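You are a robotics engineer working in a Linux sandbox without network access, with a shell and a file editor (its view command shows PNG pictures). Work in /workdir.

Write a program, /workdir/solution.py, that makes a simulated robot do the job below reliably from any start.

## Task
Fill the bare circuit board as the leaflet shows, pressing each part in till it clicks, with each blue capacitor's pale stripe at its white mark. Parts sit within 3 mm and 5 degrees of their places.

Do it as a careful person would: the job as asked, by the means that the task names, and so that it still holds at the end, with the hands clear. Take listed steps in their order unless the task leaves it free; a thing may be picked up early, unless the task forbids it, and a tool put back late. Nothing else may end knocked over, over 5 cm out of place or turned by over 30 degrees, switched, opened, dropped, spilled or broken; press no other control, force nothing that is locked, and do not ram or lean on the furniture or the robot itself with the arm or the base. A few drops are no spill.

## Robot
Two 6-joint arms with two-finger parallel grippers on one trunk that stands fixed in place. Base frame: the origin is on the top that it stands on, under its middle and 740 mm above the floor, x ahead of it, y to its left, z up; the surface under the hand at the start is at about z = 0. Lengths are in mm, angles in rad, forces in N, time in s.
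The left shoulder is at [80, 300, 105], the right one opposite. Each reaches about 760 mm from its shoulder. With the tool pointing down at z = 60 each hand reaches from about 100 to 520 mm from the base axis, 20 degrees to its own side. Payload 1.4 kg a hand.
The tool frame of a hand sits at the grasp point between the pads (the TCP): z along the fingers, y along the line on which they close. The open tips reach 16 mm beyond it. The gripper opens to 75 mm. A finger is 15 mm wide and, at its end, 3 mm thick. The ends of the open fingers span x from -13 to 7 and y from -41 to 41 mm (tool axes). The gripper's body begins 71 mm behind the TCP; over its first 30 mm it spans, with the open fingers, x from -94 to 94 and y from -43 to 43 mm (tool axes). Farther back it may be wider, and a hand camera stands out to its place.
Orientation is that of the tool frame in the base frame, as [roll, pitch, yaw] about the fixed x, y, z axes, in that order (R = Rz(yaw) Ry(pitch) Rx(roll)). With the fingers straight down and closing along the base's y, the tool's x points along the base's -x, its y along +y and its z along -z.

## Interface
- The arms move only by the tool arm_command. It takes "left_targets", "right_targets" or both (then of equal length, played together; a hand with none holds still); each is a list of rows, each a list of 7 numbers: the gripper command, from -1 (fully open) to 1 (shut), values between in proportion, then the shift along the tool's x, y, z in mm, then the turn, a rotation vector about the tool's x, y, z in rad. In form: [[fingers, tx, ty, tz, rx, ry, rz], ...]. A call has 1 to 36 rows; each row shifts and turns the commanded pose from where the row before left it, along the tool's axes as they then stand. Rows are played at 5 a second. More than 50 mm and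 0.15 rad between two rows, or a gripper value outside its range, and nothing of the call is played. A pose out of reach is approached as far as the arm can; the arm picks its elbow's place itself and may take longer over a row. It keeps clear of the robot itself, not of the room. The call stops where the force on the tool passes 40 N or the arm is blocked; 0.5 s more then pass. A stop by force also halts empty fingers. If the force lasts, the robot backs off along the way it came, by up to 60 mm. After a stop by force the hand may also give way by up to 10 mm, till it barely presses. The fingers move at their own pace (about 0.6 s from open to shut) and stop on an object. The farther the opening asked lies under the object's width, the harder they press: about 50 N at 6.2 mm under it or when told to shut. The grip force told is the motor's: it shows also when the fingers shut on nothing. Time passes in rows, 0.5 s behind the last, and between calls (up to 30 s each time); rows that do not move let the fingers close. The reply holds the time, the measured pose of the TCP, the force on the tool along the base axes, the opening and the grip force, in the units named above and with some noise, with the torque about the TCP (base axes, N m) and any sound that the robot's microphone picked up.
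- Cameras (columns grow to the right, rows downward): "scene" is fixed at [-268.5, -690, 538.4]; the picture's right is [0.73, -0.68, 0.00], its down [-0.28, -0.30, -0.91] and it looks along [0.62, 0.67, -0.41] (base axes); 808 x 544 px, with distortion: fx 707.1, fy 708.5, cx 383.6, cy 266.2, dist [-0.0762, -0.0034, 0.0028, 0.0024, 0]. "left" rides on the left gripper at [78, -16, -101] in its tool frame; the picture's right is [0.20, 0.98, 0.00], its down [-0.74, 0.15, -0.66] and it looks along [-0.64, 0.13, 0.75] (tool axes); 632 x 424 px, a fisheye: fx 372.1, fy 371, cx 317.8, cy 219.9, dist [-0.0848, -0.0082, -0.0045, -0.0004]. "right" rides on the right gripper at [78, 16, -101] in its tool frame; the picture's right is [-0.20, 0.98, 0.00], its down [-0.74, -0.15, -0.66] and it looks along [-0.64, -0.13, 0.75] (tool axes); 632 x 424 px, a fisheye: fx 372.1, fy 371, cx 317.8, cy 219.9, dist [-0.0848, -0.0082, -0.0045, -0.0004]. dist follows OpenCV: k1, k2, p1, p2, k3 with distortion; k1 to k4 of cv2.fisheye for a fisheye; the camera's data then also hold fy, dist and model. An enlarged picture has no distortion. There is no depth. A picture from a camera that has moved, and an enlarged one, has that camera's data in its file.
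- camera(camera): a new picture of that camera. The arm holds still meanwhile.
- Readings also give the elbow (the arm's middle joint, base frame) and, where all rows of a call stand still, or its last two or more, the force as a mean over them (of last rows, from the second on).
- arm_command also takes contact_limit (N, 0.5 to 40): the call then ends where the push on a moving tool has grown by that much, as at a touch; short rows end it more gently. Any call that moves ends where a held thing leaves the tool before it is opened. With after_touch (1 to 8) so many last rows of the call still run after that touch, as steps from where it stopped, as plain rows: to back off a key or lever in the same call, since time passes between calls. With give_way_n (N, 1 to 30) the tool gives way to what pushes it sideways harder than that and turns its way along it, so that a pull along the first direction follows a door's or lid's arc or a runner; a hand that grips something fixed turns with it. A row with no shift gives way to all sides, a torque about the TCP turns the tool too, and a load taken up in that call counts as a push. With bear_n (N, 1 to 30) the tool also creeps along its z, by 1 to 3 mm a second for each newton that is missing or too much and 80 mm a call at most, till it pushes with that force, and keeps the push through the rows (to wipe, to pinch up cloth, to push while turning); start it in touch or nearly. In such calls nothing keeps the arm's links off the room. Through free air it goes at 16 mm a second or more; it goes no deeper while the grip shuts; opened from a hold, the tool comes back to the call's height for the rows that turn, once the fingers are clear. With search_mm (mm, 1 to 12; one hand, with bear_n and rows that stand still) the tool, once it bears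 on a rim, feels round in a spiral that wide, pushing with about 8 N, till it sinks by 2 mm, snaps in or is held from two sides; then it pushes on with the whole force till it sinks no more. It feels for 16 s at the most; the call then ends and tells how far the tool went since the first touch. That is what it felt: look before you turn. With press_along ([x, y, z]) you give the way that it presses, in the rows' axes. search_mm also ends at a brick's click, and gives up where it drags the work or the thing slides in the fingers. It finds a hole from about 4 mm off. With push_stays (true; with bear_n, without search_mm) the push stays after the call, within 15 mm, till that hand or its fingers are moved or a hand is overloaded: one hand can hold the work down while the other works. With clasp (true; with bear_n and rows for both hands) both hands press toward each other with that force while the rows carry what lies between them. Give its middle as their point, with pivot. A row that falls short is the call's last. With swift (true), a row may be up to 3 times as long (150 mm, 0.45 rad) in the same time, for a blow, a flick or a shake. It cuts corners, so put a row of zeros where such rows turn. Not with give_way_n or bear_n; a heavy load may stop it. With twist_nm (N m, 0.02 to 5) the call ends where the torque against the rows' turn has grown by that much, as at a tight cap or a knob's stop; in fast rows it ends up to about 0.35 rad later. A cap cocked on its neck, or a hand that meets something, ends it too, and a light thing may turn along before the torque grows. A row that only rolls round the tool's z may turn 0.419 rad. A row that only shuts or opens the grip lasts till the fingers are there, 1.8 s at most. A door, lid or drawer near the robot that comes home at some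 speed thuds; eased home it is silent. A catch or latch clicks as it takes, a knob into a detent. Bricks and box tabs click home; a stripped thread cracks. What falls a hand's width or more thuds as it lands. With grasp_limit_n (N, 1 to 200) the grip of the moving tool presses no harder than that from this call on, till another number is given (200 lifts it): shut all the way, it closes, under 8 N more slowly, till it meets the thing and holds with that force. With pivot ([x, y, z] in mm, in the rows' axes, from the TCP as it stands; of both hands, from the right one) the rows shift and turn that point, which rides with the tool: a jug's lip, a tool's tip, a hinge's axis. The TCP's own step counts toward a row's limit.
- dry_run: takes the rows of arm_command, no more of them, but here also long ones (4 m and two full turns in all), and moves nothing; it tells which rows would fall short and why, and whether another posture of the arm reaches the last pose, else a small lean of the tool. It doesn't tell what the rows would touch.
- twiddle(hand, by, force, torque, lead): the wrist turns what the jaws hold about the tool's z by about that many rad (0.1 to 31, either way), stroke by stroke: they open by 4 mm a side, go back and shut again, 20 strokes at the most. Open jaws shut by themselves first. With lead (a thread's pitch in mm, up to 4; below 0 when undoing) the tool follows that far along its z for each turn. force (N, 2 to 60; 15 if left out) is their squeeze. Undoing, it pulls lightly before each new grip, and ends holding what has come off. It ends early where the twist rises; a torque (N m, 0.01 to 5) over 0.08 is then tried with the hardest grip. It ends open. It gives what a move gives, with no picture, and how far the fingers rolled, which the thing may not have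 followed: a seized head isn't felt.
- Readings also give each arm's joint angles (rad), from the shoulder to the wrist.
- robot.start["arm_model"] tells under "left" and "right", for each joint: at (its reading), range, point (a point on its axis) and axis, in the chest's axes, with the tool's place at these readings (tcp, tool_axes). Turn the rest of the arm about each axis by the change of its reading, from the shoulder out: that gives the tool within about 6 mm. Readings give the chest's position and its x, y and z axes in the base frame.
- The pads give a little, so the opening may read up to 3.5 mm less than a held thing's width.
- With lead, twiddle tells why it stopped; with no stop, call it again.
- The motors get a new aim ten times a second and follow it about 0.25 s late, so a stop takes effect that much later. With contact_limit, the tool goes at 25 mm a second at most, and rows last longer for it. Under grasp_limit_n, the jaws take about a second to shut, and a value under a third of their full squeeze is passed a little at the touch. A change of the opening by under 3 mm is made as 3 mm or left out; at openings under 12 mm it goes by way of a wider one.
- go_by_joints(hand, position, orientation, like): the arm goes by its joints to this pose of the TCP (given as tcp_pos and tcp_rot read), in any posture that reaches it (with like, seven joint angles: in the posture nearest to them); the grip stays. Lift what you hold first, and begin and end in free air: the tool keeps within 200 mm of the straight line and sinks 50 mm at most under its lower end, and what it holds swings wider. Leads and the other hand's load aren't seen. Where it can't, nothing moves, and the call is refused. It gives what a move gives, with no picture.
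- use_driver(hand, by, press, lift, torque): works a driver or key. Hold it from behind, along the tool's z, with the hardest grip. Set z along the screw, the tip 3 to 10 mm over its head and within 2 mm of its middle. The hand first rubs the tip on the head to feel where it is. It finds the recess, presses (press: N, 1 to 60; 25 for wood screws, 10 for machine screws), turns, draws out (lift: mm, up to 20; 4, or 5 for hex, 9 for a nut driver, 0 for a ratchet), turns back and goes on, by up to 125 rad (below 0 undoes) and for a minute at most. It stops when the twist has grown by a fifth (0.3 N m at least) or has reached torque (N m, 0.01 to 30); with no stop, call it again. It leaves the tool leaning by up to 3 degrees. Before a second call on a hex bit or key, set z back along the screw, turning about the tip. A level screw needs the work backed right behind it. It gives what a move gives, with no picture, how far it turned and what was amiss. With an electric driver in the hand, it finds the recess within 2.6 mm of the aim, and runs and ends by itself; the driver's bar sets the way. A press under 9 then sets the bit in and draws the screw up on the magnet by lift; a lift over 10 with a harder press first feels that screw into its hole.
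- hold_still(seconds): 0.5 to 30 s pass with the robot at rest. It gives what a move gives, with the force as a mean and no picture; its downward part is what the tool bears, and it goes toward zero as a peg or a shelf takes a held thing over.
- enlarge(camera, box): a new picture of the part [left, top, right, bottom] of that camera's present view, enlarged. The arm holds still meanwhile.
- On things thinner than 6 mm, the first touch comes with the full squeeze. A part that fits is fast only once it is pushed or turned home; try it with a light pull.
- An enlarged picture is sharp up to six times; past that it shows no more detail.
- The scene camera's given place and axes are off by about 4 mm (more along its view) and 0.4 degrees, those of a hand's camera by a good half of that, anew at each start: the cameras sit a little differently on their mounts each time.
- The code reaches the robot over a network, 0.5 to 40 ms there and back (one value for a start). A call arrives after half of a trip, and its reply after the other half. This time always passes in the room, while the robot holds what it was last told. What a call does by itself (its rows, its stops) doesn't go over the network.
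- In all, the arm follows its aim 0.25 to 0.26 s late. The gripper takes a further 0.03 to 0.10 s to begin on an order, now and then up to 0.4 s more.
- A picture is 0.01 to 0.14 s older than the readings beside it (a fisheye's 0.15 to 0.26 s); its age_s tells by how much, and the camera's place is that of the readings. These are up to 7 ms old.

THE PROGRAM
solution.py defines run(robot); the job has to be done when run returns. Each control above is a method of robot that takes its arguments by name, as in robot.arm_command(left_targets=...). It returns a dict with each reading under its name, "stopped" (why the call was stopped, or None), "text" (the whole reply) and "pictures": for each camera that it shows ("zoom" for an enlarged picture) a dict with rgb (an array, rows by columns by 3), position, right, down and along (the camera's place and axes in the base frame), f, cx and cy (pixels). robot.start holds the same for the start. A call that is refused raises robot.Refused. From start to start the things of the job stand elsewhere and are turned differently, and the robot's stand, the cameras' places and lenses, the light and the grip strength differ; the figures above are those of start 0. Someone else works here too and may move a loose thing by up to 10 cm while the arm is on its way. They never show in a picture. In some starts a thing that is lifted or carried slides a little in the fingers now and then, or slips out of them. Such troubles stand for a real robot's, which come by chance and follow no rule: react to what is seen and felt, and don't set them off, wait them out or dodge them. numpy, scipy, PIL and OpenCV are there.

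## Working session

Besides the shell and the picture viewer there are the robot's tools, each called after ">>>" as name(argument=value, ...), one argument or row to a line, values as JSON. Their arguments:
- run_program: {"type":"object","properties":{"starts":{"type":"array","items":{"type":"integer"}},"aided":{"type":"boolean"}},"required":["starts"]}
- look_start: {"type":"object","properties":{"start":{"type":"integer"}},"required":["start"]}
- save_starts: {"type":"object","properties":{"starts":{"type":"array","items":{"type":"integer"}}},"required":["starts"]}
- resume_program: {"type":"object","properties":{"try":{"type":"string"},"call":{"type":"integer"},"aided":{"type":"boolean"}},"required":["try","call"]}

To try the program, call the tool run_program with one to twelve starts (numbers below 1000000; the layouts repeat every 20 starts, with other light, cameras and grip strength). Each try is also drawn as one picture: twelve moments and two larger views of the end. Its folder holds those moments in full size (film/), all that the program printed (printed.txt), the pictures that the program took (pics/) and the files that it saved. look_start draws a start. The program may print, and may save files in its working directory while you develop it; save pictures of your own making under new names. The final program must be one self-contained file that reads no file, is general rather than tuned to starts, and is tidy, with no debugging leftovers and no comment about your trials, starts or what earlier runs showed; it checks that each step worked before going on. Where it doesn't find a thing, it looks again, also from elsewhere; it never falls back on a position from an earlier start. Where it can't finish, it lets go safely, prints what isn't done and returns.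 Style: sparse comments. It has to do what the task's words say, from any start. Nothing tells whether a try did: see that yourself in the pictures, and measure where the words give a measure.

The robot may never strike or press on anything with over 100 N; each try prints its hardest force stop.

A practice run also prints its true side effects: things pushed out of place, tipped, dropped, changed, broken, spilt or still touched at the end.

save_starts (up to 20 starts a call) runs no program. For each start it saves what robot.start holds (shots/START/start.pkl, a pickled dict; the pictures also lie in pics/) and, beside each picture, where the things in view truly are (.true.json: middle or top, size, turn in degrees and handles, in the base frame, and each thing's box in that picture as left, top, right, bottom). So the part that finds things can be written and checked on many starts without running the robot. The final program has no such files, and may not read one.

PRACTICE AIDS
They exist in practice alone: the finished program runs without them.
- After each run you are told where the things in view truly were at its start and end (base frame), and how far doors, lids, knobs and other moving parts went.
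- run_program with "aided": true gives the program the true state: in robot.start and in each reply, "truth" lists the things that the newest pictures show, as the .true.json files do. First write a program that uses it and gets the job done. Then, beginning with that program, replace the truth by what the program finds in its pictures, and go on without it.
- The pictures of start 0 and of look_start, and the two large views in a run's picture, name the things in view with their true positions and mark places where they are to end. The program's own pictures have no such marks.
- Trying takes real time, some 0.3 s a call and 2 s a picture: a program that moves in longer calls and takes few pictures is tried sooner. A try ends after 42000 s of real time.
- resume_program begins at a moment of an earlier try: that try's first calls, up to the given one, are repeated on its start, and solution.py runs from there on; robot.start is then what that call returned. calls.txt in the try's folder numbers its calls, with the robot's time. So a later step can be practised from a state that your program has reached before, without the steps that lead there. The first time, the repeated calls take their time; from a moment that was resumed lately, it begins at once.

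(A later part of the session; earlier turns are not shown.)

```bash
cd /workdir && cat src/c_vision.py src/d_parts.py
```

```text
# ---------------------------------------------------------------- pictures

def sample(image, pixels):
    flat = pixels.reshape(-1, pixels.shape[-2], 2).astype(np.float32)
    values = cv2.remap(image, flat, None, cv2.INTER_LINEAR, borderMode=cv2.BORDER_REPLICATE)
    return values.reshape(pixels.shape[:-1] + image.shape[2:])


def blur(image, sigma):
    return cv2.GaussianBlur(image, (0, 0), sigma)


class View:
    """A picture with its camera's pose, how sure that pose is, and what of the robot stood in it."""

    def __init__(self, picture, T=np.eye(4), riding=(), standing=()):
        self.rgb, self.T, self.riding, self.standing = picture['rgb'], T, list(riding), list(standing)
        self.focus = np.array([picture['f'], picture.get('fy', picture['f'])])
        self.size = np.array(self.rgb.shape[1::-1])
        self.bend = picture['dist'] if picture.get('model') == 'fisheye' else None
        self.middle = np.array([picture['cx'], picture['cy']]) - (.5 if self.bend is None else .85)
        self.sureness = np.diag(1 / np.repeat([.8, .003], 3) ** 2)
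        self.name, self.gain, self.cache = None, np.ones(3), {}

    @property
    def eye(self):
        return self.T[:3, 3]

    @property
    def robot(self):
        return [(body, self.T @ T) for body, T in self.riding] + self.standing

    def bent(self, angle):
        return angle * np.polyval([*self.bend[::-1], 1], angle * angle)

    def project_local(self, points):
        flat, depth = points[..., :2], points[..., 2]
        if self.bend is None:
            return flat / np.maximum(depth, 1)[..., None] * self.focus + self.middle
        off = norm(flat) + 1e-9
        return flat * (self.bent(np.minimum(np.arctan2(off, depth), 1.35)) / off)[..., None] * self.focus + self.middle

    def project(self, points):
        return self.project_local((points - self.eye) @ self.T[:3, :3])

    def rays(self, pixels):
        flat = (pixels - self.middle) / self.focus
        if self.bend is not None:
            angles, off = np.linspace(0, 1.35, 200), norm(flat) + 1e-9
            flat = flat * (np.tan(np.interp(off, self.bent(angles), angles)) / off)[..., None]
        return unit(np.concatenate([flat, np.ones(flat.shape[:-1] + (1,))], -1)) @ self.T[:3, :3].T

    def holds(self, pixels, border=3):
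        inside = ((pixels > border) & (pixels < self.size - 1 - border)).all(-1)
        return inside if self.bend is None else inside & (norm(pixels - self.middle) < .52 * self.size[0] - border)

    def scale(self, point):
        """Pixels to the millimetre at a point."""
        ray = unit(point - self.eye)
        across = unit(np.cross(ray, self.T[:3, 0]))
        return norm(self.project(point + np.array([across, np.cross(ray, across)])) - self.project(point)).mean()

    def blurred(self, sigma):
        level = max(int(round(2 * np.log2(sigma))), -1)
        if level not in self.cache:
            self.cache[level] = blur(np.float32(self.rgb), 2 ** (level / 2))
        return self.cache[level]


def shown_edges(view, body, T, scene, thin=1):
    """The body's edge samples that the view shows, in world terms."""
    edges = body.edges[::thin]
    towards = unit(apply(inv(T), view.eye) - edges[:, :3])
    a, b = np.einsum('ij,ij->i', towards, edges[:, 6:9]), np.einsum('ij,ij->i', towards, edges[:, 9:12])
    lengths = edges[:, 12] * norm(np.cross(towards, edges[:, 3:6]))
    lengths = lengths * np.where(a * b < 0, 1, edges[:, 13] * np.clip(4 * np.minimum(a, b) - .2, 0, 1))
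    keep = lengths > .2 * edges[:, 12]
    points = apply(T, edges[:, :3])
    keep[keep] = view.holds(view.project(points[keep]), 5)
    points, along = points[keep], edges[keep, 3:6] @ T[:3, :3].T
    across = unit(np.cross(along, points - view.eye))
    seen = in_sight([(body, T)] + scene, view.eye, points)
    for side in (-1, 1):
        seen[seen] = in_sight(view.robot, view.eye, points[seen] + side * across[seen], 1.5)
    return points[seen], along[seen], across[seen], lengths[keep][seen], edges[keep, 14][seen]


def match_edges(view, points, along, across, lengths, bright, reach):
    """How far across each edge sample the picture's own edge lies, and how clear it is (0 to 1)."""
    centre = view.project(points)
    side, run = view.project(points + across) - centre, view.project(points + along) - centre
    step = np.maximum(reach / 8, .5 / norm(side))
    taps = np.arange(-11, 12)
    spread = unit(run) * (lengths * norm(side))[:, None]
    pixels = (centre[:, None, None] + (side * step[:, None])[:, None, None] * taps[:, None]
              + spread[:, None, None] * np.array([-.33, 0, .33])[:, None, None])
    profile = sample(view.blurred(.8 * np.median(step * norm(side))), pixels).mean(1)
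    change = profile[:, 4:] + profile[:, 3:-1] - profile[:, 1:-3] - profile[:, :-4]
    strength = np.where(bright[:, None] == 0, norm(change), np.maximum(change.sum(-1) * np.sign(bright)[:, None], 0) / 1.7)
    inner = strength[:, 1:-1]
    contrast = inner / (profile[:, 3:-3].mean(-1) + 40)
    clear = contrast ** 2 / (contrast ** 2 + .1 ** 2) * ((inner > strength[:, :-2]) & (inner >= strength[:, 2:]))
    offsets = taps[3:-3] * step[:, None]
    best = (clear * contrast ** .25 * np.exp(-(offsets / np.maximum(reach, 4 * step)[:, None]) ** 2)).argmax(1)
    rows = np.arange(len(best))
    before, at, after = (strength[rows, best + k] for k in range(3))
    finer = np.clip((before - after) / np.minimum(2 * (before - 2 * at + after), -1e-6), -.5, .5)
    smear = np.sign(bright) * np.hypot(bright, np.hypot(1 / norm(side), 1.2 * step)) - bright
    return offsets[rows, best] + finer * step + smear, clear[rows, best], 1 / norm(side)


def edge_pull(view, edges, centre, reach):
    """Normal equations for the motion about centre that lays the edges on the picture's, and their support."""
    points, _, across, lengths, _ = edges
    if len(points) < 3:
        return np.zeros((6, 6)), np.zeros(6), 0.
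    offsets, clear, pixel = match_edges(view, *edges, reach)
    spread = np.hypot(.1, .45 * pixel)
    fit = clear / (1 + (offsets / np.maximum(reach / 2.5, 1.5 * spread)) ** 2) ** 2
    rows = np.concatenate([across, np.cross(points - centre, across)], 1)
    weighted = rows.T * (fit * lengths / 6 / spread ** 2)
    return weighted @ rows, weighted @ offsets, fit @ lengths / lengths.sum()


def moved_edges(edges, motion):
    points, along, across, *rest = edges
    return apply(motion, points), along @ motion[:3, :3].T, across @ motion[:3, :3].T, *rest


def anchor(view, scene, reaches=(3, 3, 2, 1.2, .8, .6), least=.3, landmarks=()):
    """Correct the camera's pose by the edges of the board and the nests; returns how much edge agreed."""
    parts = [shown_edges(view, body, T, scene) for body, T in [(body, np.eye(4)) for body in (BOARD, PALLET, BLOCKS)] + list(landmarks)]
    edges = [np.concatenate(column) for column in zip(*parts)]
    start, total = view.T, np.zeros(6)
    for reach in reaches:
        H, pull, support = edge_pull(view, edges, view.eye, reach)
        step = np.linalg.solve(H + view.sureness, -pull - view.sureness @ total)
        view.T, total = about(view.eye, step) @ view.T, total + step
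    if support < least:
        view.T = start
        return None
    view.sureness = view.sureness + H
    return H, support * edges[3].sum(), support


def find_board(view, margin, turns):
    """Search the picture for the board's print; returns the match's strength and the camera pose it implies."""
    def detail(image):
        return blur(image, 1.2) - blur(image, 5)

    print_ = np.zeros((130 * 8, 190 * 8), np.uint8)
    for loop, bright in silkscreen():
        cv2.fillPoly(print_, [np.int32((loop[:, 1::-1] + (95, 65)) * 8)], int(bright > 0))
    print_ = detail(cv2.resize(np.float32(print_), (190, 130), interpolation=cv2.INTER_AREA))
    xs, ys = np.arange(-65 - margin, 65 + margin) + .5, np.arange(-95 - margin, 95 + margin) + .5
    plane = sample(np.float32(view.rgb), view.project(grid(xs, ys, [BOARD_TOP]).reshape(len(xs), len(ys), 3)))
    green = blur(np.float32(blur(plane[..., 1] - 1.15 * plane[..., 0], 3) > 0), 2)
    plane = np.clip(detail(plane[..., 0]), -12, 20) * green + RANDOM.normal(0, .7, green.shape).astype(np.float32)
    found = []
    for angle, scale in grid(turns, (.88, .94, 1, 1.06, 1.12)):
        turned = cv2.warpAffine(print_, cv2.getRotationMatrix2D((94.5, 64.5), angle, scale), (190, 130))
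        _, strength, _, place = cv2.minMaxLoc(cv2.matchTemplate(plane, turned, cv2.TM_CCORR_NORMED))
        found.append((strength, angle, scale, place))
    strength, angle, scale, (column, row) = max(found)
    motion = shift(row - margin, column - margin) @ turn(Z, np.radians(angle))
    camera = inv(motion) @ view.T
    camera[:3, 3] = (camera[:3, 3] - BOARD_TOP * UP) / scale + BOARD_TOP * UP
    return strength, camera


def locate_board(view, margin):
    """Set the view's pose from a rough one by the board; returns the information in it, or None."""
    guess = view.T
    for margin, turns in [(margin, range(-30, 31, 3))] * (margin > 50) + [(40, range(-8, 9, 2))] * (margin > 10):
        view.T = find_board(view, margin, turns)[1]
    for reaches in ((8, 6, 6, 5, 4, 3), (4, 3, 3, 2, 2, 1.2, .8, .6)):
        view.sureness = np.diag(np.repeat([15, .05], 3) ** -2.)
        agreed = anchor(view, FURNITURE, reaches, 0)
    if agreed[2] > .38 and agreed[1] > 1000:
        return agreed[0]
    view.T, view.sureness = guess, np.diag(np.repeat([15, .05], 3) ** -2.)
    return None


def pixel_grid(view, step):
    return grid(*[np.arange(step / 2 - .5, size - step / 2, step) for size in view.size])


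def white_balance(views, scene):
    """The gains that give the pallet its usual colour in these pictures."""
    colours = []
    for view in views:
        pixels = pixel_grid(view, 8)
        pixels = pixels[view.holds(pixels)]
        bare = cast(scene + view.robot, view.eye, view.rays(pixels))[1] == PAINTS.index('pallet')
        colours += list(sample(view.rgb, pixels[None])[0][bare] + 1.)
    colours = np.array(colours)
    tint = np.median((colours / colours[:, 1:2])[colours.max(1) <= max(250, np.percentile(colours.max(1), 20))], 0)
    return np.array([154, 150, 130]) / tint / np.median(colours[:, 1])


# ---------------------------------------------------------------- parts in pictures

# Each paint's colours under white balance: runs from a dark to a light shade, with their spread and share.
SHADES = {
    'pallet': [((70, 67, 56), (220, 213, 185), 2.8, 1), ((15, 13, 6), (90, 82, 50), 5, .05)],
    'mat': [((18, 28, 24), (95, 142, 121), 4.5, 1)],
    'navy': [((12, 15, 21), (80, 95, 128), 4.5, 1), ((4, 4, 4), (30, 32, 34), 4, .1)],
    'board': [((15, 60, 32), (115, 175, 135), 10, 1), ((90, 140, 105), (255, 255, 255), 7, .1)],
    'brass': [((40, 32, 5), (220, 190, 90), 14, 1)],
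    'white': [((115, 111, 104), (255, 250, 245), 4, 1)],
    'metal': [((50, 51, 52), (245, 245, 250), 4, 1), ((60, 59, 53), (160, 157, 144), 3, .4)],
    'red': [((55, 14, 12), (200, 52, 47), 10, 1), ((150, 40, 36), (230, 110, 105), 10, .3)],
    'yellow': [((100, 80, 12), (255, 215, 60), 12, 1)],
    'black': [((5, 5, 5), (60, 61, 62), 3.5, 1), ((60, 61, 62), (130, 132, 132), 3, .2)],
    'coil': [((25, 14, 5), (210, 125, 65), 11, 1), ((10, 28, 12), (75, 155, 85), 10, .4)],
    'blue': [((18, 16, 40), (68, 64, 140), 7, 1), ((50, 48, 100), (140, 138, 175), 8, .25)],
    'stripe': [((85, 83, 97), (225, 222, 242), 6, 1)],
    'grey': [((20, 20, 21), (170, 172, 178), 4, 1)]}
PART_PAINTS = PAINTS[PAINTS.index('white'):-1]
CUBE = pose(Rotation.create_group('O').as_matrix())


def likelihood(colours, paint):
    total = 0
    for dark, light, spread, share in SHADES[paint]:
        run, offset = np.subtract(light, dark, dtype=np.float32), colours - np.float32(dark)
        miss = offset - np.clip(offset @ run / (run @ run), 0, 1)[..., None] * run
        total = total + np.float32(share / spread ** 2 / norm(run)) / (1 + np.einsum('...i,...i', miss, miss) / (6 * spread ** 2)) ** 4
    return total


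def paint_odds(view, scene, step):
    """On a coarser grid: how much more each pixel looks like each part's paint than like what should be there."""
    pixels = pixel_grid(view, step)
    shape = len(np.unique(pixels[:, 0])), -1
    depth, behind, _ = cast(scene + view.robot, view.eye, view.rays(pixels))
    behind = np.where(view.holds(pixels, 0), behind, 0).reshape(shape)
    raw = sample(view.blurred(.45 * step), pixels.reshape(*shape, 2))
    colours = np.minimum(np.where(raw.min(-1, keepdims=True) > 235, raw * view.gain.mean(), raw * view.gain), 255).astype(np.float32)
    likes = {paint: likelihood(colours, paint) for paint in SHADES}
    usual = 3e-7 + .03 * sum(likes.values())
    for paint, like in likes.items():
        usual = usual + like * cv2.dilate(np.uint8(behind == PAINTS.index(paint)), np.ones((3, 3), np.uint8))
    odds = {paint: (likes[paint] - usual) / (likes[paint] + usual) for paint in PART_PAINTS}
    known = ndimage.minimum_filter(~np.isin(behind, [0, PAINTS.index('robot')]), 3)
    return odds, depth.reshape(shape), known


class Clues:
    """A view boiled down for scoring many poses of a part quickly."""

    def __init__(self, view, scene, point):
        self.view, scale = view, view.scale(point)
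        self.step = max(scale / 2.2, 1.)
        odds, depth, known = paint_odds(view, scene, self.step)
        self.depth = ndimage.minimum_filter(depth, 2)
        tone = np.log(sample(view.blurred(.55 * self.step), pixel_grid(view, self.step).reshape(*depth.shape, 2)) + 40)
        du, dv = np.gradient(tone, axis=(0, 1))
        tensor = np.stack([(dv * dv).sum(-1), -2 * (du * dv).sum(-1), (du * du).sum(-1)], -1)
        tensor /= tensor[..., :1] + tensor[..., 2:] + .05 ** 2
        odds['print'] = 5 * (blur(tensor[..., 0] + tensor[..., 2], 1.5) - .45)
        colours = np.stack([np.where(known, odds[p], np.minimum(odds[p], .2)) if p in odds else 0 * depth for p in PAINTS], -1)
        self.levels = [(blur(colours, sigma).reshape(-1, len(PAINTS)), blur(tensor, sigma).reshape(-1, 3) * gain)
                       for sigma, gain in ((2.4, 2.), (.9, 1.2))]

    def cells(self, local):
        pixels = (self.view.project_local(local) + .5) / self.step
        u, v = (np.clip(pixels[..., k], 0, self.depth.shape[k] - 1).astype(np.int32) for k in (0, 1))
        cells = u * self.depth.shape[1] + v
        inside = (np.abs(pixels[..., 0] - u) < 1) & (np.abs(pixels[..., 1] - v) < 1)
        return cells, inside & (norm(local) < self.depth.ravel()[cells] + 3), pixels

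    def colour(self, kind, poses, level=1, thin=1):
        """The area of the part's picture that has the right paint less that which has not, and the whole area."""
        points, normals, area, paints = kind.body.skin
        seen = (inv(self.view.T) @ poses).astype(np.float32)
        local = apply(seen, np.float32(points[::thin]))
        facing = -np.einsum('nmi,nmi->nm', unit(local), np.float32(normals[::thin]) @ np.swapaxes(seen[:, :3, :3], 1, 2))
        cells, shown, _ = self.cells(local)
        weight = np.maximum(facing, 0) * shown * (area * thin) * (paints[::thin] != 'other')
        return (weight * self.levels[level][0][cells, [PAINTS.index(p) for p in paints[::thin]]]).sum(1), weight.sum(1)

    def score(self, kind, poses, level):
        thin = 1 + len(kind.body.edges) // 350
        edges = np.float32(kind.body.edges[::thin])
        seen = (inv(self.view.T) @ poses).astype(np.float32)
        eye = inv(seen)[:, :3, 3]
        a, b = (eye @ edges[:, k:k + 3].T - (edges[:, k:k + 3] * edges[:, :3]).sum(1) for k in (6, 9))
        which, edge = np.nonzero((a * b < 0) | (edges[:, 13] > 0) & (a > 0) & (b > 0))
        local = np.einsum('nij,nj->ni', seen[which, :3, :3], edges[edge, :3]) + seen[which, :3, 3]
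        cells, shown, pixels = self.cells(local)
        along = np.einsum('nij,nj->ni', seen[which, :3, :3], edges[edge, 3:6])
        run = (self.view.project_local(local + along) + .5) / self.step - pixels
        (u, v), tensor = unit(run).T, self.levels[level][1][cells]
        response = np.minimum(tensor[:, 0] * u * u + tensor[:, 1] * u * v + tensor[:, 2] * v * v, 1) - .35
        lines = np.bincount(which, response * shown * edges[edge, 12] * norm(run) / 2.2 * thin, len(poses))
        return self.colour(kind, poses, level, 2)[0] + 2.5 * lines

    def slide(self, kind, T, reach=3.):
        """The pose, shifted across the view to where it suits this picture best."""
        ray = unit(apply(T, kind.middle) - self.view.eye)
        right = unit(np.cross(self.view.T[:3, Y], ray))
        steps = grid(*[np.linspace(-reach, reach, 9)] * 2)
        poses = pose(position=steps @ [right, np.cross(ray, right)]) @ T
        return poses[np.argmax(self.score(kind, poses, 1) - 20 * (norm(steps) / reach) ** 2)]


def evolve(kind, clues, poses, stages):
    """Let each pose try random small changes and keep the better; fewer poses go on from stage to stage."""
    centred, back = poses @ pose(position=kind.middle), pose(position=-kind.middle)
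    for keep, level, rounds, tries, reach, swing in stages:
        def score(candidates):
            return sum(clue.score(kind, candidates @ back, level) for clue in clues)

        scores = score(centred)
        order = np.argsort(-scores)[:keep]
        centred, scores, rows = centred[order], scores[order], np.arange(len(order))
        for _ in range(rounds):
            sizes = RANDOM.choice([.15, .5, 1.], (len(rows), tries, 2))
            changed = centred[:, None] @ exp6(RANDOM.normal(0, 1, (len(rows), tries, 6)) * np.repeat(sizes * (reach, swing), 3, -1))
            new = score(changed.reshape(-1, 4, 4)).reshape(-1, tries)
            best = new.argmax(1)
            better = new[rows, best] > scores
            centred[better], scores[better] = changed[rows, best][better], new[rows, best][better]
    return centred[np.argsort(-scores)] @ back


def polish(kind, T, views, scene, reaches=(2, 1.5, 1.2, 1, .7, .5), prior=None, each=None):
    """Lay the part's edges on those of the views, each view with its own small error.

    Returns the pose, the pose as each view has it, and the lengths of edge that agree and that should show.
    """
    centre, count = apply(T, kind.middle), len(views)
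    belief, sureness = prior or (T, np.diag(np.repeat([10, .5], 3) ** -2.))
    trusts = []
    for view in views:
        lever = np.eye(6)
        lever[:3, 3:] = np.cross(centre - view.eye, np.eye(3))
        trusts.append(np.linalg.inv(lever @ np.linalg.inv(view.sureness) @ lever.T + np.diag(np.repeat([.05, .001], 3) ** 2)))
    each = each or [T] * count
    for turn_, reach in enumerate(reaches):
        if turn_ % 2 == 0:
            edges = [moved_edges(shown_edges(view, kind.body, own, scene), inv(own)) for view, own in zip(views, each)]
        H, pull = np.zeros((count + 1, 6, count + 1, 6)), np.zeros((count + 1, 6))
        H[-1, :, -1], pull[-1] = sureness, sureness @ twist_at(centre, belief @ inv(T))
        agreed = 0
        for k, view in enumerate(views):
            own, drawn, support = edge_pull(view, moved_edges(edges[k], each[k]), centre, reach)
            tie = trusts[k] @ twist_at(centre, T @ inv(each[k]))
            H[k, :, k], H[k, :, -1], H[-1, :, k], pull[k] = own + trusts[k], -trusts[k], -trusts[k], drawn + tie
            H[-1, :, -1] += trusts[k]
            pull[-1] -= tie
            agreed += support * edges[k][3].sum()
        steps = np.linalg.solve(H.reshape(pull.size, -1), pull.ravel()).reshape(-1, 6)
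        *each, T = about(centre, steps) @ np.array(each + [T])
    return T, each, agreed, sum(e[3].sum() for e in edges)


def unlikely(kind, T, scene):
    """By how much a part lying at this pose would reach into other things, or float above them."""
    points = apply(T, kind.points)
    solid = [item for item in scene if item[0] is not CLIPS]
    depth = -min(clearance(solid, points[:len(points) - len(kind.pins)], 0, 1), clearance(GROUND, points, 0, 1))
    return max(depth - 1.5, clearance(scene, points, 0, 8) - 1.5, 0)


def resting(kind, T, scene):
    """The pose moved up out of the ground, or down onto what is under it, by a little."""
    poses = shift(z=np.arange(0, 3.1, .25)) @ T
    sunk = clearance(GROUND, apply(poses, kind.points), 0, 1) < -.2
    return poses[sunk.argmin()] if sunk[0] else shift(z=-np.clip(clearance(scene, apply(T, kind.points), 0, 3) - .2, 0, 3)) @ T


class Fit:
    """A part's pose in some views, with its merit against other fits and its quality from 0 to 1."""

    def __init__(self, kind, T, clues, scene, lying=True, **options):
        self.kind = kind
        self.T, self.each, agreed, length = polish(kind, T, [clue.view for clue in clues], scene,
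                                                   each=[clue.slide(kind, T) for clue in clues], **options)
        right, area = np.sum([clue.colour(kind, own[None]) for clue, own in zip(clues, self.each)], 0)[:, 0]
        self.amiss = unlikely(kind, self.T, scene) if lying else 0
        self.merit = agreed - .35 * length + .25 * right - 15 * self.amiss
        self.edges, self.colour = agreed / (length + 10), right / (area + 20)
        self.lead = np.inf
        self.quality = self.edges + .5 * self.colour - .05 * self.amiss


def look_alikes(kind):
    """Turns of the part that leave its bulk about as it was."""
    if kind is FUSE:
        return []
    if kind is CAPACITOR:
        turns = [turn(Z, a) @ over for a in np.arange(12) * np.pi / 6 for over in (np.eye(4), FLIP)][1:]
    else:
        turns = [T for T in CUBE if np.abs(np.abs(T[:3, :3]) @ kind.size - kind.size).max() < 5.5 and np.trace(T) < 3.9]
    return [pose(position=kind.middle) @ T @ pose(position=-kind.middle) for T in turns]


def symmetries(kind):
    """Turns of the part after which it fits its place as well as before."""
    if kind is FUSE:
        return (turn(Z, [[0], [np.pi]]) @ about(kind.middle, np.arange(24)[:, None] * [0, 0, 0, 0, np.pi / 12, 0])).reshape(-1, 4, 4)
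    return turn(Z, [0.] if kind in (RELAY, RECTIFIER, CAPACITOR) else [0, np.pi])


def same_pose(kind, A, B, within=3., swing=.3):
    if norm(apply(A, kind.middle) - apply(B, kind.middle)) > within:
        return False
    if kind is FUSE:
        return abs(A[:3, Y] @ B[:3, Y]) > np.cos(swing)
    return angle_between(A @ symmetries(kind), B).min() < swing


def recognise(kind, clues, scene, point):
    """The best fit of a kind near a point; its lead is over the best different pose."""
    turns = (turn(Z, np.arange(5) * np.pi / 10)[:, None] @ CUBE).reshape(-1, 4, 4)
    size = kind.size.max()
    start = evolve(kind, clues, pose(position=point) @ turns @ pose(position=-kind.middle), [(12, 0, 5, 8, size / 5, .1)])[0]
    seeds = pose(position=apply(start, kind.middle)) @ turns @ pose(position=-kind.middle)
    poses = evolve(kind, clues, np.concatenate([start[None], seeds]),
                   [(60, 0, 4, 5, size / 14, .2), (20, 0, 6, 8, 1.5, .15), (8, 1, 8, 12, .7, .08)])
    fits = []
    for T in poses:
        if len(fits) < 3 and not any(same_pose(kind, T, fit.T, 1.5, .15) for fit in fits):
            fits.append(Fit(kind, T, clues, scene))
    first = max(fits, key=lambda fit: fit.merit)
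    for other in look_alikes(kind):
        if not any(same_pose(kind, first.T @ other, fit.T, 1, .1) for fit in fits):
            fits.append(Fit(kind, first.T @ other, clues, scene))
    best = max(fits, key=lambda fit: fit.merit)
    best.lead = min([best.merit - fit.merit for fit in fits if not same_pose(kind, fit.T, best.T, 4, .6)], default=np.inf)
    return best


# The paints that give a thing away, the kinds that it may then be, and its rough radius.
SIGNS = [(('blue', 'stripe'), [CAPACITOR], 16), (('yellow',), [FILM], 9), (('red',), [RED], 6), (('coil',), [CHOKE], 11),
         (('black',), [RELAY, CHOKE, RECTIFIER], 12), (('metal',), [RECTIFIER, FUSE, RELAY], 8),
         (('white', 'metal'), [WHITE, RESISTOR, FUSE, RECTIFIER], 6)]


def strangers(views, scene, area):
    """Places where the views agree on a part's paint that the scene doesn't explain: strength, point and sign."""
    xs, ys = (np.arange(area[:, k].min() - 10, area[:, k].max() + 11, 3) for k in (X, Y))
    ground = grid(xs, ys, [200.])
    ground[:, Z] = np.maximum(PALLET_TOP * (PALLET.solids[0].distance(ground * (1, 1, 0) + 5 * UP) < 3),
                              BOARD_TOP * (np.abs(ground[:, :2]) < (66, 96)).all(1))
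    total, count = np.zeros((2, len(SIGNS), len(ground)))
    for view in views:
        odds, depth, known = paint_odds(view, scene, 2)
        for k, (paints, _, radius) in enumerate(SIGNS):
            local = apply(inv(view.T), ground + radius * UP)
            pixels, distance = view.project_local(local), norm(local)
            near = np.flatnonzero(view.holds(pixels, 2) & (distance < 480))
            cells = (pixels[near, ::-1] - .5)[None] / 2
            shown = (sample(np.float32(known), cells)[0] > .9) & (sample(depth, cells)[0] > distance[near] - radius)
            weight = shown * np.minimum(300 / distance[near], 1) ** 2
            total[k, near] += weight * sample(np.float32(np.maximum(np.max([odds[p] for p in paints], 0), 0)), cells)[0]
            count[k, near] += weight
    found = []
    for sign, sums, counts in zip(SIGNS, total, count):
        heat = blur((sums / (counts + .3)).reshape(len(xs), len(ys)), sign[2] / 3 * .6)
        peaks = np.flatnonzero((heat == ndimage.maximum_filter(heat, sign[2] * 2 // 3 + 1)) & (heat > .1))
        found += [(heat.flat[k], ground[k] + sign[2] * UP, sign) for k in peaks]
    return sorted(found, key=lambda item: -item[0])
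```

```bash
cd /workdir && cat src/g_cell.py src/h_plan.py
```

```text
# ---------------------------------------------------------------- finding the parts

SEARCH_AREA = grid(np.arange(-290., 251, 20), np.arange(-420., 421, 20), [12.])
GOOD_FIT = .5


class Part:
    def __init__(self, kind, T):
        self.kind, self.T = kind, T
        self.grip = self.hold = self.place = None

    @property
    def middle(self):
        return apply(self.T, self.kind.middle)


class Cell:
    """What is known of the work place, and the looking that it comes from."""

    def __init__(self, robot):
        self.robot = robot
        self.arms = [Arm(robot, name) for name in SIDE]
        self.arms[0].other, self.arms[1].other = self.arms[::-1]
        self.loose, self.seated = [], []
        self.surveyed = False

    def things(self, without=None):
        return FURNITURE + [(part.kind.body, part.T) for part in self.loose + self.seated if part is not without]

    def fixed(self, arm):
        return [(ROOM, arm.stand @ inv(arm.foot))]

    def obstacles(self, arm, without=None):
        unseen = [] if self.surveyed else [(Body([box(1400, 1400, (0, 75), 'other')]), np.eye(4))]
        return self.things(without) + self.fixed(arm) + unseen + arm.other.bodies() + arm.other.carried()

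    def park(self, arm):
        if not arm.parked:
            arm.travel(arm.home, self.obstacles(arm))

    def visit(self, arm, choices, margin=25.):
        """Go to the first of these joint positions that has room and a free way; returns its index."""
        scene = self.obstacles(arm)
        for at in range(0, min(len(choices), 400), 20):
            for index in at + np.flatnonzero(arm.gap(choices[at:at + 20], scene, margin) >= margin)[:2]:
                if path := arm.route(choices[index], scene):
                    arm.travel(choices[index], scene, path)
                    return index
        return None

    def anchor(self, view, reaches):
        scene = self.things() + [item for arm in self.arms for item in arm.carried()]
        return anchor(view, scene, reaches, landmarks=[(part.kind.bulk, part.T) for part in self.seated])

    def sight(self, arm, point=None, radius=None, unsure=False):
        """Take a picture, anchor it on the furniture, and add it to the arm's calibration."""
        view = arm.look(point, radius)
        if unsure:
            view.sureness = np.diag(np.repeat([3, .012], 3) ** -2.)
        agreed = self.anchor(view, (7, 7, 5, 5) * unsure + (4, 3, 2, 1.2, .8, .6))
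        if agreed and agreed[1] > 150:
            arm.learn(view, agreed[0])
        return view

    def calibrate(self, arm):
        """Look at the board from different postures till the arm's errors are known."""
        centre, views = BOARD_TOP * UP, []
        for attempt in range(24):
            found = len(arm.sightings)
            if found:
                qs, cameras = arm.outlooks(centre, (190, 310), (42, 85))
                slopes = arm.camera_slopes(qs[:250])[1] * np.repeat([1, 250], 3)[:, None]
                order = np.argsort(-np.einsum('nij,jk,nik->n', slopes, arm.doubt, slopes) * (1 if found > 1 else -1))
            else:
                qs, cameras = arm.outlooks(centre + RANDOM.normal(0, 15 * attempt, 3) * (1, 1, 0), (290, 340), (55, 85))
                order = np.argsort(arm.tool_at(qs)[:, X, 3] - arm.tool_at(qs)[:, Z, 3])
            if self.visit(arm, qs[order], 28 if found > 2 else 40) is None:
                continue
            views.append(arm.look())
            information = locate_board(views[-1], 40 if found > 1 else 200)
            if information is not None:
                arm.learn(views[-1], information)
            if len(arm.sightings) == 8:
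                break
        else:
            raise Setback(f'the {arm.name} hand did not find the board')
        guesses, arm.sightings = [arm.tool_at(view.q) @ arm.lens() for view in views], []
        for view, guess in zip(views, guesses):
            view.T = guess
            information = locate_board(view, 10)
            if information is not None:
                arm.learn(view, information)
        if not arm.other.sightings:
            arm.other.base = arm.stand @ inv(arm.foot) @ arm.other.foot
        return views

    def covered(self, arm, cameras, points):
        """Which of the points each camera pose shows well, clear of the hand's own fingers."""
        local = apply(inv(cameras), points)
        pixels = arm.wide.project_local(local)
        steep = (cameras[:, None, Z, 3] - points[:, Z]) > .6 * norm(local)
        fingertip = arm.wide.project_local(apply(inv(arm.lens()), TIP * UP))
        clear = pixels[..., 1] < fingertip[1] - 25 + .55 * np.maximum(np.abs(pixels[..., 0] - fingertip[0]) - 15 - 1.4 * arm.width, 0)
        return arm.wide.holds(pixels, 15) & clear & steep & (norm(local) < 380)

    def scan(self, arm, points, times=2):
        """Wide pictures that between them show the points so many times."""
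        qs, cameras = arm.outlooks(points, (200, 320), (50, 88), 3000)
        keep = arm.gap(qs, self.obstacles(arm), 25) >= 25
        qs, shown = qs[keep], self.covered(arm, cameras[keep], points)
        wanted, views = times * shown.any(0).astype(float), []
        while len(qs) and (shown @ wanted).max() > min(12, .1 * len(points)):
            order = np.argsort(-(shown @ wanted))
            index = self.visit(arm, qs[order])
            if index is None:
                break
            views.append(self.sight(arm))
            wanted = np.maximum(wanted - shown[order[index]], 0)
            keep = norm(arm.tool_at(qs)[:, :3, 3] - arm.tool[:3, 3]) > 40
            qs, shown = qs[keep], shown[keep]
        return views

    def close_up(self, arm, point, radius, before, without=None):
        """An enlarged picture of a place, from a direction unlike those of the views before."""
        qs, cameras = arm.outlooks(point, (175, 290), (38, 75), 6000)
        if not len(qs):
            return None
        offsets = cameras[:, :3, 3] - point
        alike = np.max([unit(offsets) @ unit(view.eye - point) for view in before] + [0 * qs[:, 0]], 0)
        order = np.argsort(3 * alike + .25 * np.abs(qs - arm.q).max(1) + norm(offsets) / 400)[:1500]
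        order = order[arm.gap(qs[order], self.obstacles(arm), 20) >= 20]
        blockers = [(TENT, np.eye(4)), (BOARD, np.eye(4))] + self.things(without)[len(FURNITURE):]
        order = [i for i in order[:90] if in_sight(blockers, cameras[i, :3, 3], point[None], 12)[0]
                 and in_sight(arm.bodies(qs[i])[:2], cameras[i, :3, 3], point[None])[0]]
        if self.visit(arm, qs[order], 20) is None:
            return None
        return self.sight(arm, point, radius)

    def inspect(self, point, kinds, radius, without=None):
        """Look at a place from several sides; returns the best fit of these kinds and the views."""
        scene, views, fit = self.things(without), [], None
        arms = sorted(self.arms, key=lambda arm: abs(norm(arm.stand[:2, 3] - point[:2]) - 340) + 80 * arm.parked)
        for count in (3, 4, 5):
            while arms and len(views) < count:
                self.park(arms[0].other)
                view = self.close_up(arms[0], point, radius, views, without)
                if view is None:
                    arms.pop(0)
                else:
                    views.append(view)
            if len(views) < (count if fit else 1):
                break
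            clues = [Clues(view, scene, point) for view in views]
            fit, *others = sorted((recognise(kind, clues, scene, point) for kind in kinds), key=lambda fit: -fit.merit)
            fit.lead = min([fit.lead] + [fit.merit - other.merit for other in others])
            if fit.quality < GOOD_FIT - .2 or fit.quality > GOOD_FIT + .1 and fit.lead > 30:
                break
            point, arms = apply(fit.T, fit.kind.middle), arms[::-1]
        return fit, views

    def missing(self):
        found = [part.kind for part in self.loose + self.seated + [arm.load for arm in self.arms if arm.load]]
        return [kind for kind in KINDS for _ in range(sum(k is kind for k, _, _ in LEAFLET) - found.count(kind))]

    def within_reach(self, points):
        x, y, _ = apply(self.arms[0].foot @ inv(self.arms[0].stand), points).T
        return (x > 108) & (np.abs(y) < 560)

    def search(self, views, area):
        """Inspect what these views show and the scene doesn't explain, the clearest first, till no part is missing."""
        tried = []
        for least in (.4, .22):
            if not self.missing():
                break
            found = [item for item in strangers(views, self.things(), area) if item[0] > least and self.within_reach(item[1])][:40]
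            if least > .3:
                found.sort(key=lambda item: (item[1][Y] > -40, SIGNS.index(item[2]), -item[0]))
            for _, point, (_, kinds, radius) in found:
                known = self.things()[len(FURNITURE):]
                if (set(kinds) & set(self.missing()) and clearance(known, point[None]) > 3
                        and not any(set(kinds) <= set(same) and norm(point - place) < 20 for place, same in tried)
                        and len(tried) < 6):
                    fit, _ = self.inspect(point, kinds, 2.2 * radius + 26)
                    if fit and fit.quality > GOOD_FIT + .2 * (fit.lead < 15):
                        self.loose.append(Part(fit.kind, resting(fit.kind, fit.T, self.things())))
                    else:
                        tried.append((point, kinds))

    def survey(self):
        views = []
        for arm in self.arms:
            own = self.calibrate(arm)
            own += self.scan(arm, SEARCH_AREA[(SEARCH_AREA[:, Y] * arm.side > -30) & self.within_reach(SEARCH_AREA)])
            arm.gain[:] = white_balance(own, FURNITURE)
            self.park(arm)
            views += own
        self.search(views, SEARCH_AREA)
        self.surveyed = True


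# ---------------------------------------------------------------- planning

STIFFNESS = np.array([80, 80, 80, 10, 10, 10]) * 1e3
STAND_OFF = 32.
FUSE_AXIS = 42.


def seat(kind, x, y):
    return shift(x, y, FUSE_AXIS - kind.middle[Z] if kind is FUSE else BOARD_TOP)


def pressing(q, point):
    """What to add to the command for each newton that a point of the tool is to push down with."""
    T = forward(q)
    return -(apply(forward(q[..., None, :] + 1e-5 * np.eye(6)), point)[..., Z] - apply(T, point)[..., None, Z]) / 1e-5 / STIFFNESS


class Leg:
    """Taking a part from where it is to a goal, in one hand or by way of both."""

    def __init__(self, cost, giver, first, goal, taker=None, second=None, meeting=None):
        self.cost, self.giver, self.first, self.goal = cost, giver, first, goal
        self.taker, self.second, self.meeting, self.place = taker, second, meeting, None


def cheapest(legs):
    return min(filter(None, legs), key=lambda leg: leg.cost, default=None)


class Planner(Cell):
    def finger_room(self, tools, openings, scene):
        """Room that the fingers have from the ground, and from other things."""
        points = np.concatenate([apply(tools @ shift(z=-back), finger_pairs(openings, count))
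                                 for back, count in ((0, None), (12, 30))], 1)
        return clearance(GROUND, points, 0, 4), clearance(scene[len(GROUND):], points, 0, 4)

    def holds(self, arm, part, T, grips, seating=False, ease=0.):
        """Those of the grips that the arm can have on the part at this pose, the best first."""
        tools = T @ grips.G
        lean = np.arccos(np.clip(-tools[:, Z, Z], -1, 1))
        keep = (lean < .56 + .1 * ease) & (grips.askew < 2.2 + 2 * ease) & (np.abs(tools[:, Z, Y]) < .1) if seating else lean < 1.1
        grips, tools, lean = grips[keep], tools[keep], lean[keep]
        q = arm.joints_for(tools)
        spare = np.minimum(slack(q), slack(arm.joints_for(shift(z=16) @ tools if seating else tools @ shift(z=-STAND_OFF))))
        if seating:
            spare = np.minimum(spare, slack(q + 30 * pressing(q, TIP * UP)) + .03)
        keep = np.flatnonzero(spare > .06 - .035 * ease)
        keep = keep[np.argsort(grips.cost[keep] + lean[keep])[:2500]]
        if not len(keep):
            return grips[keep]
        grips, tools, lean, q, spare = grips[keep], tools[keep], lean[keep], q[keep], spare[keep]
        scene = self.things(part)
        ground, room = self.finger_room(tools, grips.width + 5 - 2 * ease, scene)
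        body = np.minimum(clearance(scene, apply(tools, arm.palm_balls[:, :3]), arm.palm_balls[:, 3], 15),
                          arm.body_gap(q, scene + self.fixed(arm)))
        good = (ground > .9 - ease) & (room > 1 - ease) & (body > 6 - 3 * ease)
        extra = (.5 * np.maximum(3.5 - room, 0) + .3 * np.maximum(2 - ground, 0) + (15 - body) / 15
                 + (lean / (.3 if seating else .8)) ** 2 + 3 * np.maximum(.2 - spare, 0))
        return grips.dearer(np.where(good, extra, np.inf))

    @functools.cache
    def postures(self, arm):
        """Joint positions with the tool in the open space between the arms."""
        places = apply(arm.stand @ inv(arm.foot), RANDOM.uniform((190, -150, 95), (400, 150, 270), (60000, 3)))
        q = arm.joints_for(pose(Rotation.random(len(places), RANDOM).as_matrix(), places))
        q = q[slack(q) > .1][:9000]
        q = q[arm.gap(q, FURNITURE + self.fixed(arm), 20) >= 20]
        return q, arm.tool_at(q)

    def meeting(self, part, giver, first, taker, second):
        """A cost and a pose of the part at which both arms can hold it and come and go."""
        q2, tools = self.postures(taker)
        poses = tools @ inv(second)
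        q1 = giver.joints_for(poses @ first)
        keep = slack(q1) > .1
        q1, q2, poses = q1[keep], q2[keep], poses[keep]
        backs = [arm.joints_for(poses @ G @ shift(z=-STAND_OFF - 8)) for arm, G in ((giver, first), (taker, second))]
        spare = np.min([slack(q) for q in (q1, q2, *backs)], 0)
        cost = 4 * np.maximum(.35 - spare, 0) + poses[:, Z, 3] / 250 + .3 * (np.abs(poses[:, :2, 3]) < (100, 130)).all(1)
        order = [i for i in np.argsort(cost) if spare[i] > .1][:24]
        if not order:
            return None
        scene = self.things(part) + self.fixed(giver)
        room = np.min([arm.gap(q[order], scene, 20, False) for arm, q in zip((giver, taker) * 2, (q1, q2, *backs))], 0)
        for i in np.array(order)[room >= 20][:8]:
            if all(arm.body_gap(q[None], arm.other.bodies(other), 20)[0] >= 20
                   for arm, q, other in ((giver, q1[i], q2[i]), (taker, q2[i], q1[i]))):
                return cost[i], poses[i]
        return None

    def handover(self, part, giver, starts, taker, ends, bound, ease):
        """The best leg that passes the part from one arm to the other, if it costs less than the bound."""
        pairs = [(a.cost[0] + b.cost[0] + 1.5 * max(angle, 0), a, b, goal) for a in starts.by_way(30) for goal, grips in ends
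                 for b in grips.by_way(14) if (angle := a.G[0, :3, Z] @ b.G[0, :3, Z]) < .55]
        best = None
        for hope, a, b, goal in sorted(pairs, key=lambda pair: pair[0])[:60]:
            if hope + 1.2 > bound:
                break
            fixed, a, b = hope - a.cost[0] - b.cost[0], a[:: len(a) // 24 + 1], b[:10]
            meeting = self.meeting(part, giver, a.G[len(a) // 2], taker, b.G[0])
            if meeting is None or hope + meeting[0] > bound:
                continue
            room = hands_apart(giver, a, taker, b, 8)
            costs = np.where(room > 1 - ease, a.cost[:, None] + b.cost + .6 * np.maximum(3.2 - room, 0), np.inf) + fixed + .5
            i, j = np.unravel_index(costs.argmin(), costs.shape)
            meeting = costs[i, j] + meeting[0] < bound and self.meeting(part, giver, a.G[i], taker, b.G[j])
            if meeting:
                bound = costs[i, j] + meeting[0]
                best = Leg(bound, giver, a[i], goal, taker, b[j], meeting[1])
        return best

    def leg(self, part, starts, goals, ends, seating, ease=0., bound=14.):
        """The best leg from the holds at the start (by arm) to any of the goals, whose holds are in ends."""
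        legs = []
        for (arm, grips), goal in itertools.product(starts.items(), goals):
            both = self.holds(arm, part, goal, grips, seating, ease)
            if len(both):
                legs.append(Leg(both.cost[0], arm, both[0], goal))
        for arm, grips in starts.items():
            best = cheapest(legs)
            legs.append(self.handover(part, arm, grips, arm.other, ends(arm.other), best.cost if best else bound, ease))
        return cheapest(legs)

    def rests(self, part, count):
        """Some steady poses of the part on free ground between the arms."""
        kind, scene = part.kind, self.things(part)
        spots = apply(self.arms[0].stand @ inv(self.arms[0].foot), RANDOM.uniform((190, -200, 0), (380, 200, 0), (600, 3)))
        reach = kind.body.radius + 4
        edge = np.min([spots[:, X] + 190, 300 - np.abs(spots[:, Y])], 0)
        spots[:, Z] = np.where(edge > 0, PALLET_TOP, 0)
        room = np.minimum(clearance(scene[len(GROUND):], spots[:, None] + 6 * UP, reach, 25), 3 * (np.abs(edge) - reach + 4))
        spots = spots[np.argsort(-room + norm(spots[:, :2] - (-100, self.arms[0].stand[Y, 3] - 300)) / 15)[:min(40, (room > 0).sum())]]
        tilt = np.pi / 2 + .125 * (kind is CHOKE)
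        lying = ([turn(Y, a) for a in np.arange(24) * np.pi / 12] if kind is FUSE else
                 [turn(Y, tilt) @ turn(Z, a) for a in np.arange(24) * np.pi / 12] if kind is CAPACITOR else
                 [turn(Y, -tilt)] if kind is RECTIFIER else [turn(Y, tilt), turn(Y, -tilt)] + [np.eye(4)] * (kind is RELAY))
        poses = []
        for spot in spots[RANDOM.integers(len(spots), size=count)] if len(spots) else []:
            T = turn(Z, RANDOM.uniform(0, 2 * np.pi)) @ lying[RANDOM.integers(len(lying))] @ pose(position=-kind.middle)
            poses.append(pose(position=spot - apply(T, kind.body.corners)[:, Z].min() * UP) @ T)
        return poses

    def starts(self, part, ease=0.):
        holder = [arm for arm in self.arms if arm.load is part]
        options = ({holder[0]: part.hold} if holder else
                   {arm: self.holds(arm, part, part.T, grips_of(part.kind, ease > 0), False, ease) for arm in self.arms})
        return {arm: grips for arm, grips in options.items() if len(grips)}

    def plan(self, parts, places, ease=0.):
        """The first leg of the best way for one of the parts into one of the places, and that part."""
        kind = parts[0].kind
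        goals = [(seat(*place) @ S, place) for place in places for S in symmetries(kind)]
        poses = [goal for goal, _ in goals]

        @functools.cache
        def ends(arm):
            return [(goal, self.holds(arm, parts[0], goal, grips_of(kind), True, ease)) for goal in poses]

        starts, best, chosen = [self.starts(part, ease) for part in parts], None, None
        for part, holds in zip(parts, starts):
            leg = self.leg(part, holds, poses, ends, True, ease, best.cost if best else 14)
            if leg and leg is cheapest([best, leg]):
                best, chosen = leg, part
        if best:
            best.place = next(place for goal, place in goals if goal is best.goal)
        bound = best.cost - 3 if best else np.inf
        for attempt, (part, holds) in zip(range(24), itertools.cycle([pair for pair in zip(parts, starts) if pair[1]])):
            if bound < 5 + .25 * attempt:
                break
            rests = self.rests(part, 40 if attempt % 3 < 2 else 1)
            first = self.leg(part, holds, rests, lambda arm: [(T, self.holds(arm, part, T, grips_of(kind))) for T in rests if len(rests) < 2], False, ease)
            if first:
                onward = {arm: self.holds(arm, part, first.goal, grips_of(kind)) for arm in self.arms}
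                second = self.leg(part, onward, poses, ends, True, 0, min(bound - first.cost / 3, 14))
                if second and first.cost / 3 + second.cost < bound:
                    best, chosen, bound = first, part, first.cost / 3 + second.cost
        return best, chosen
```

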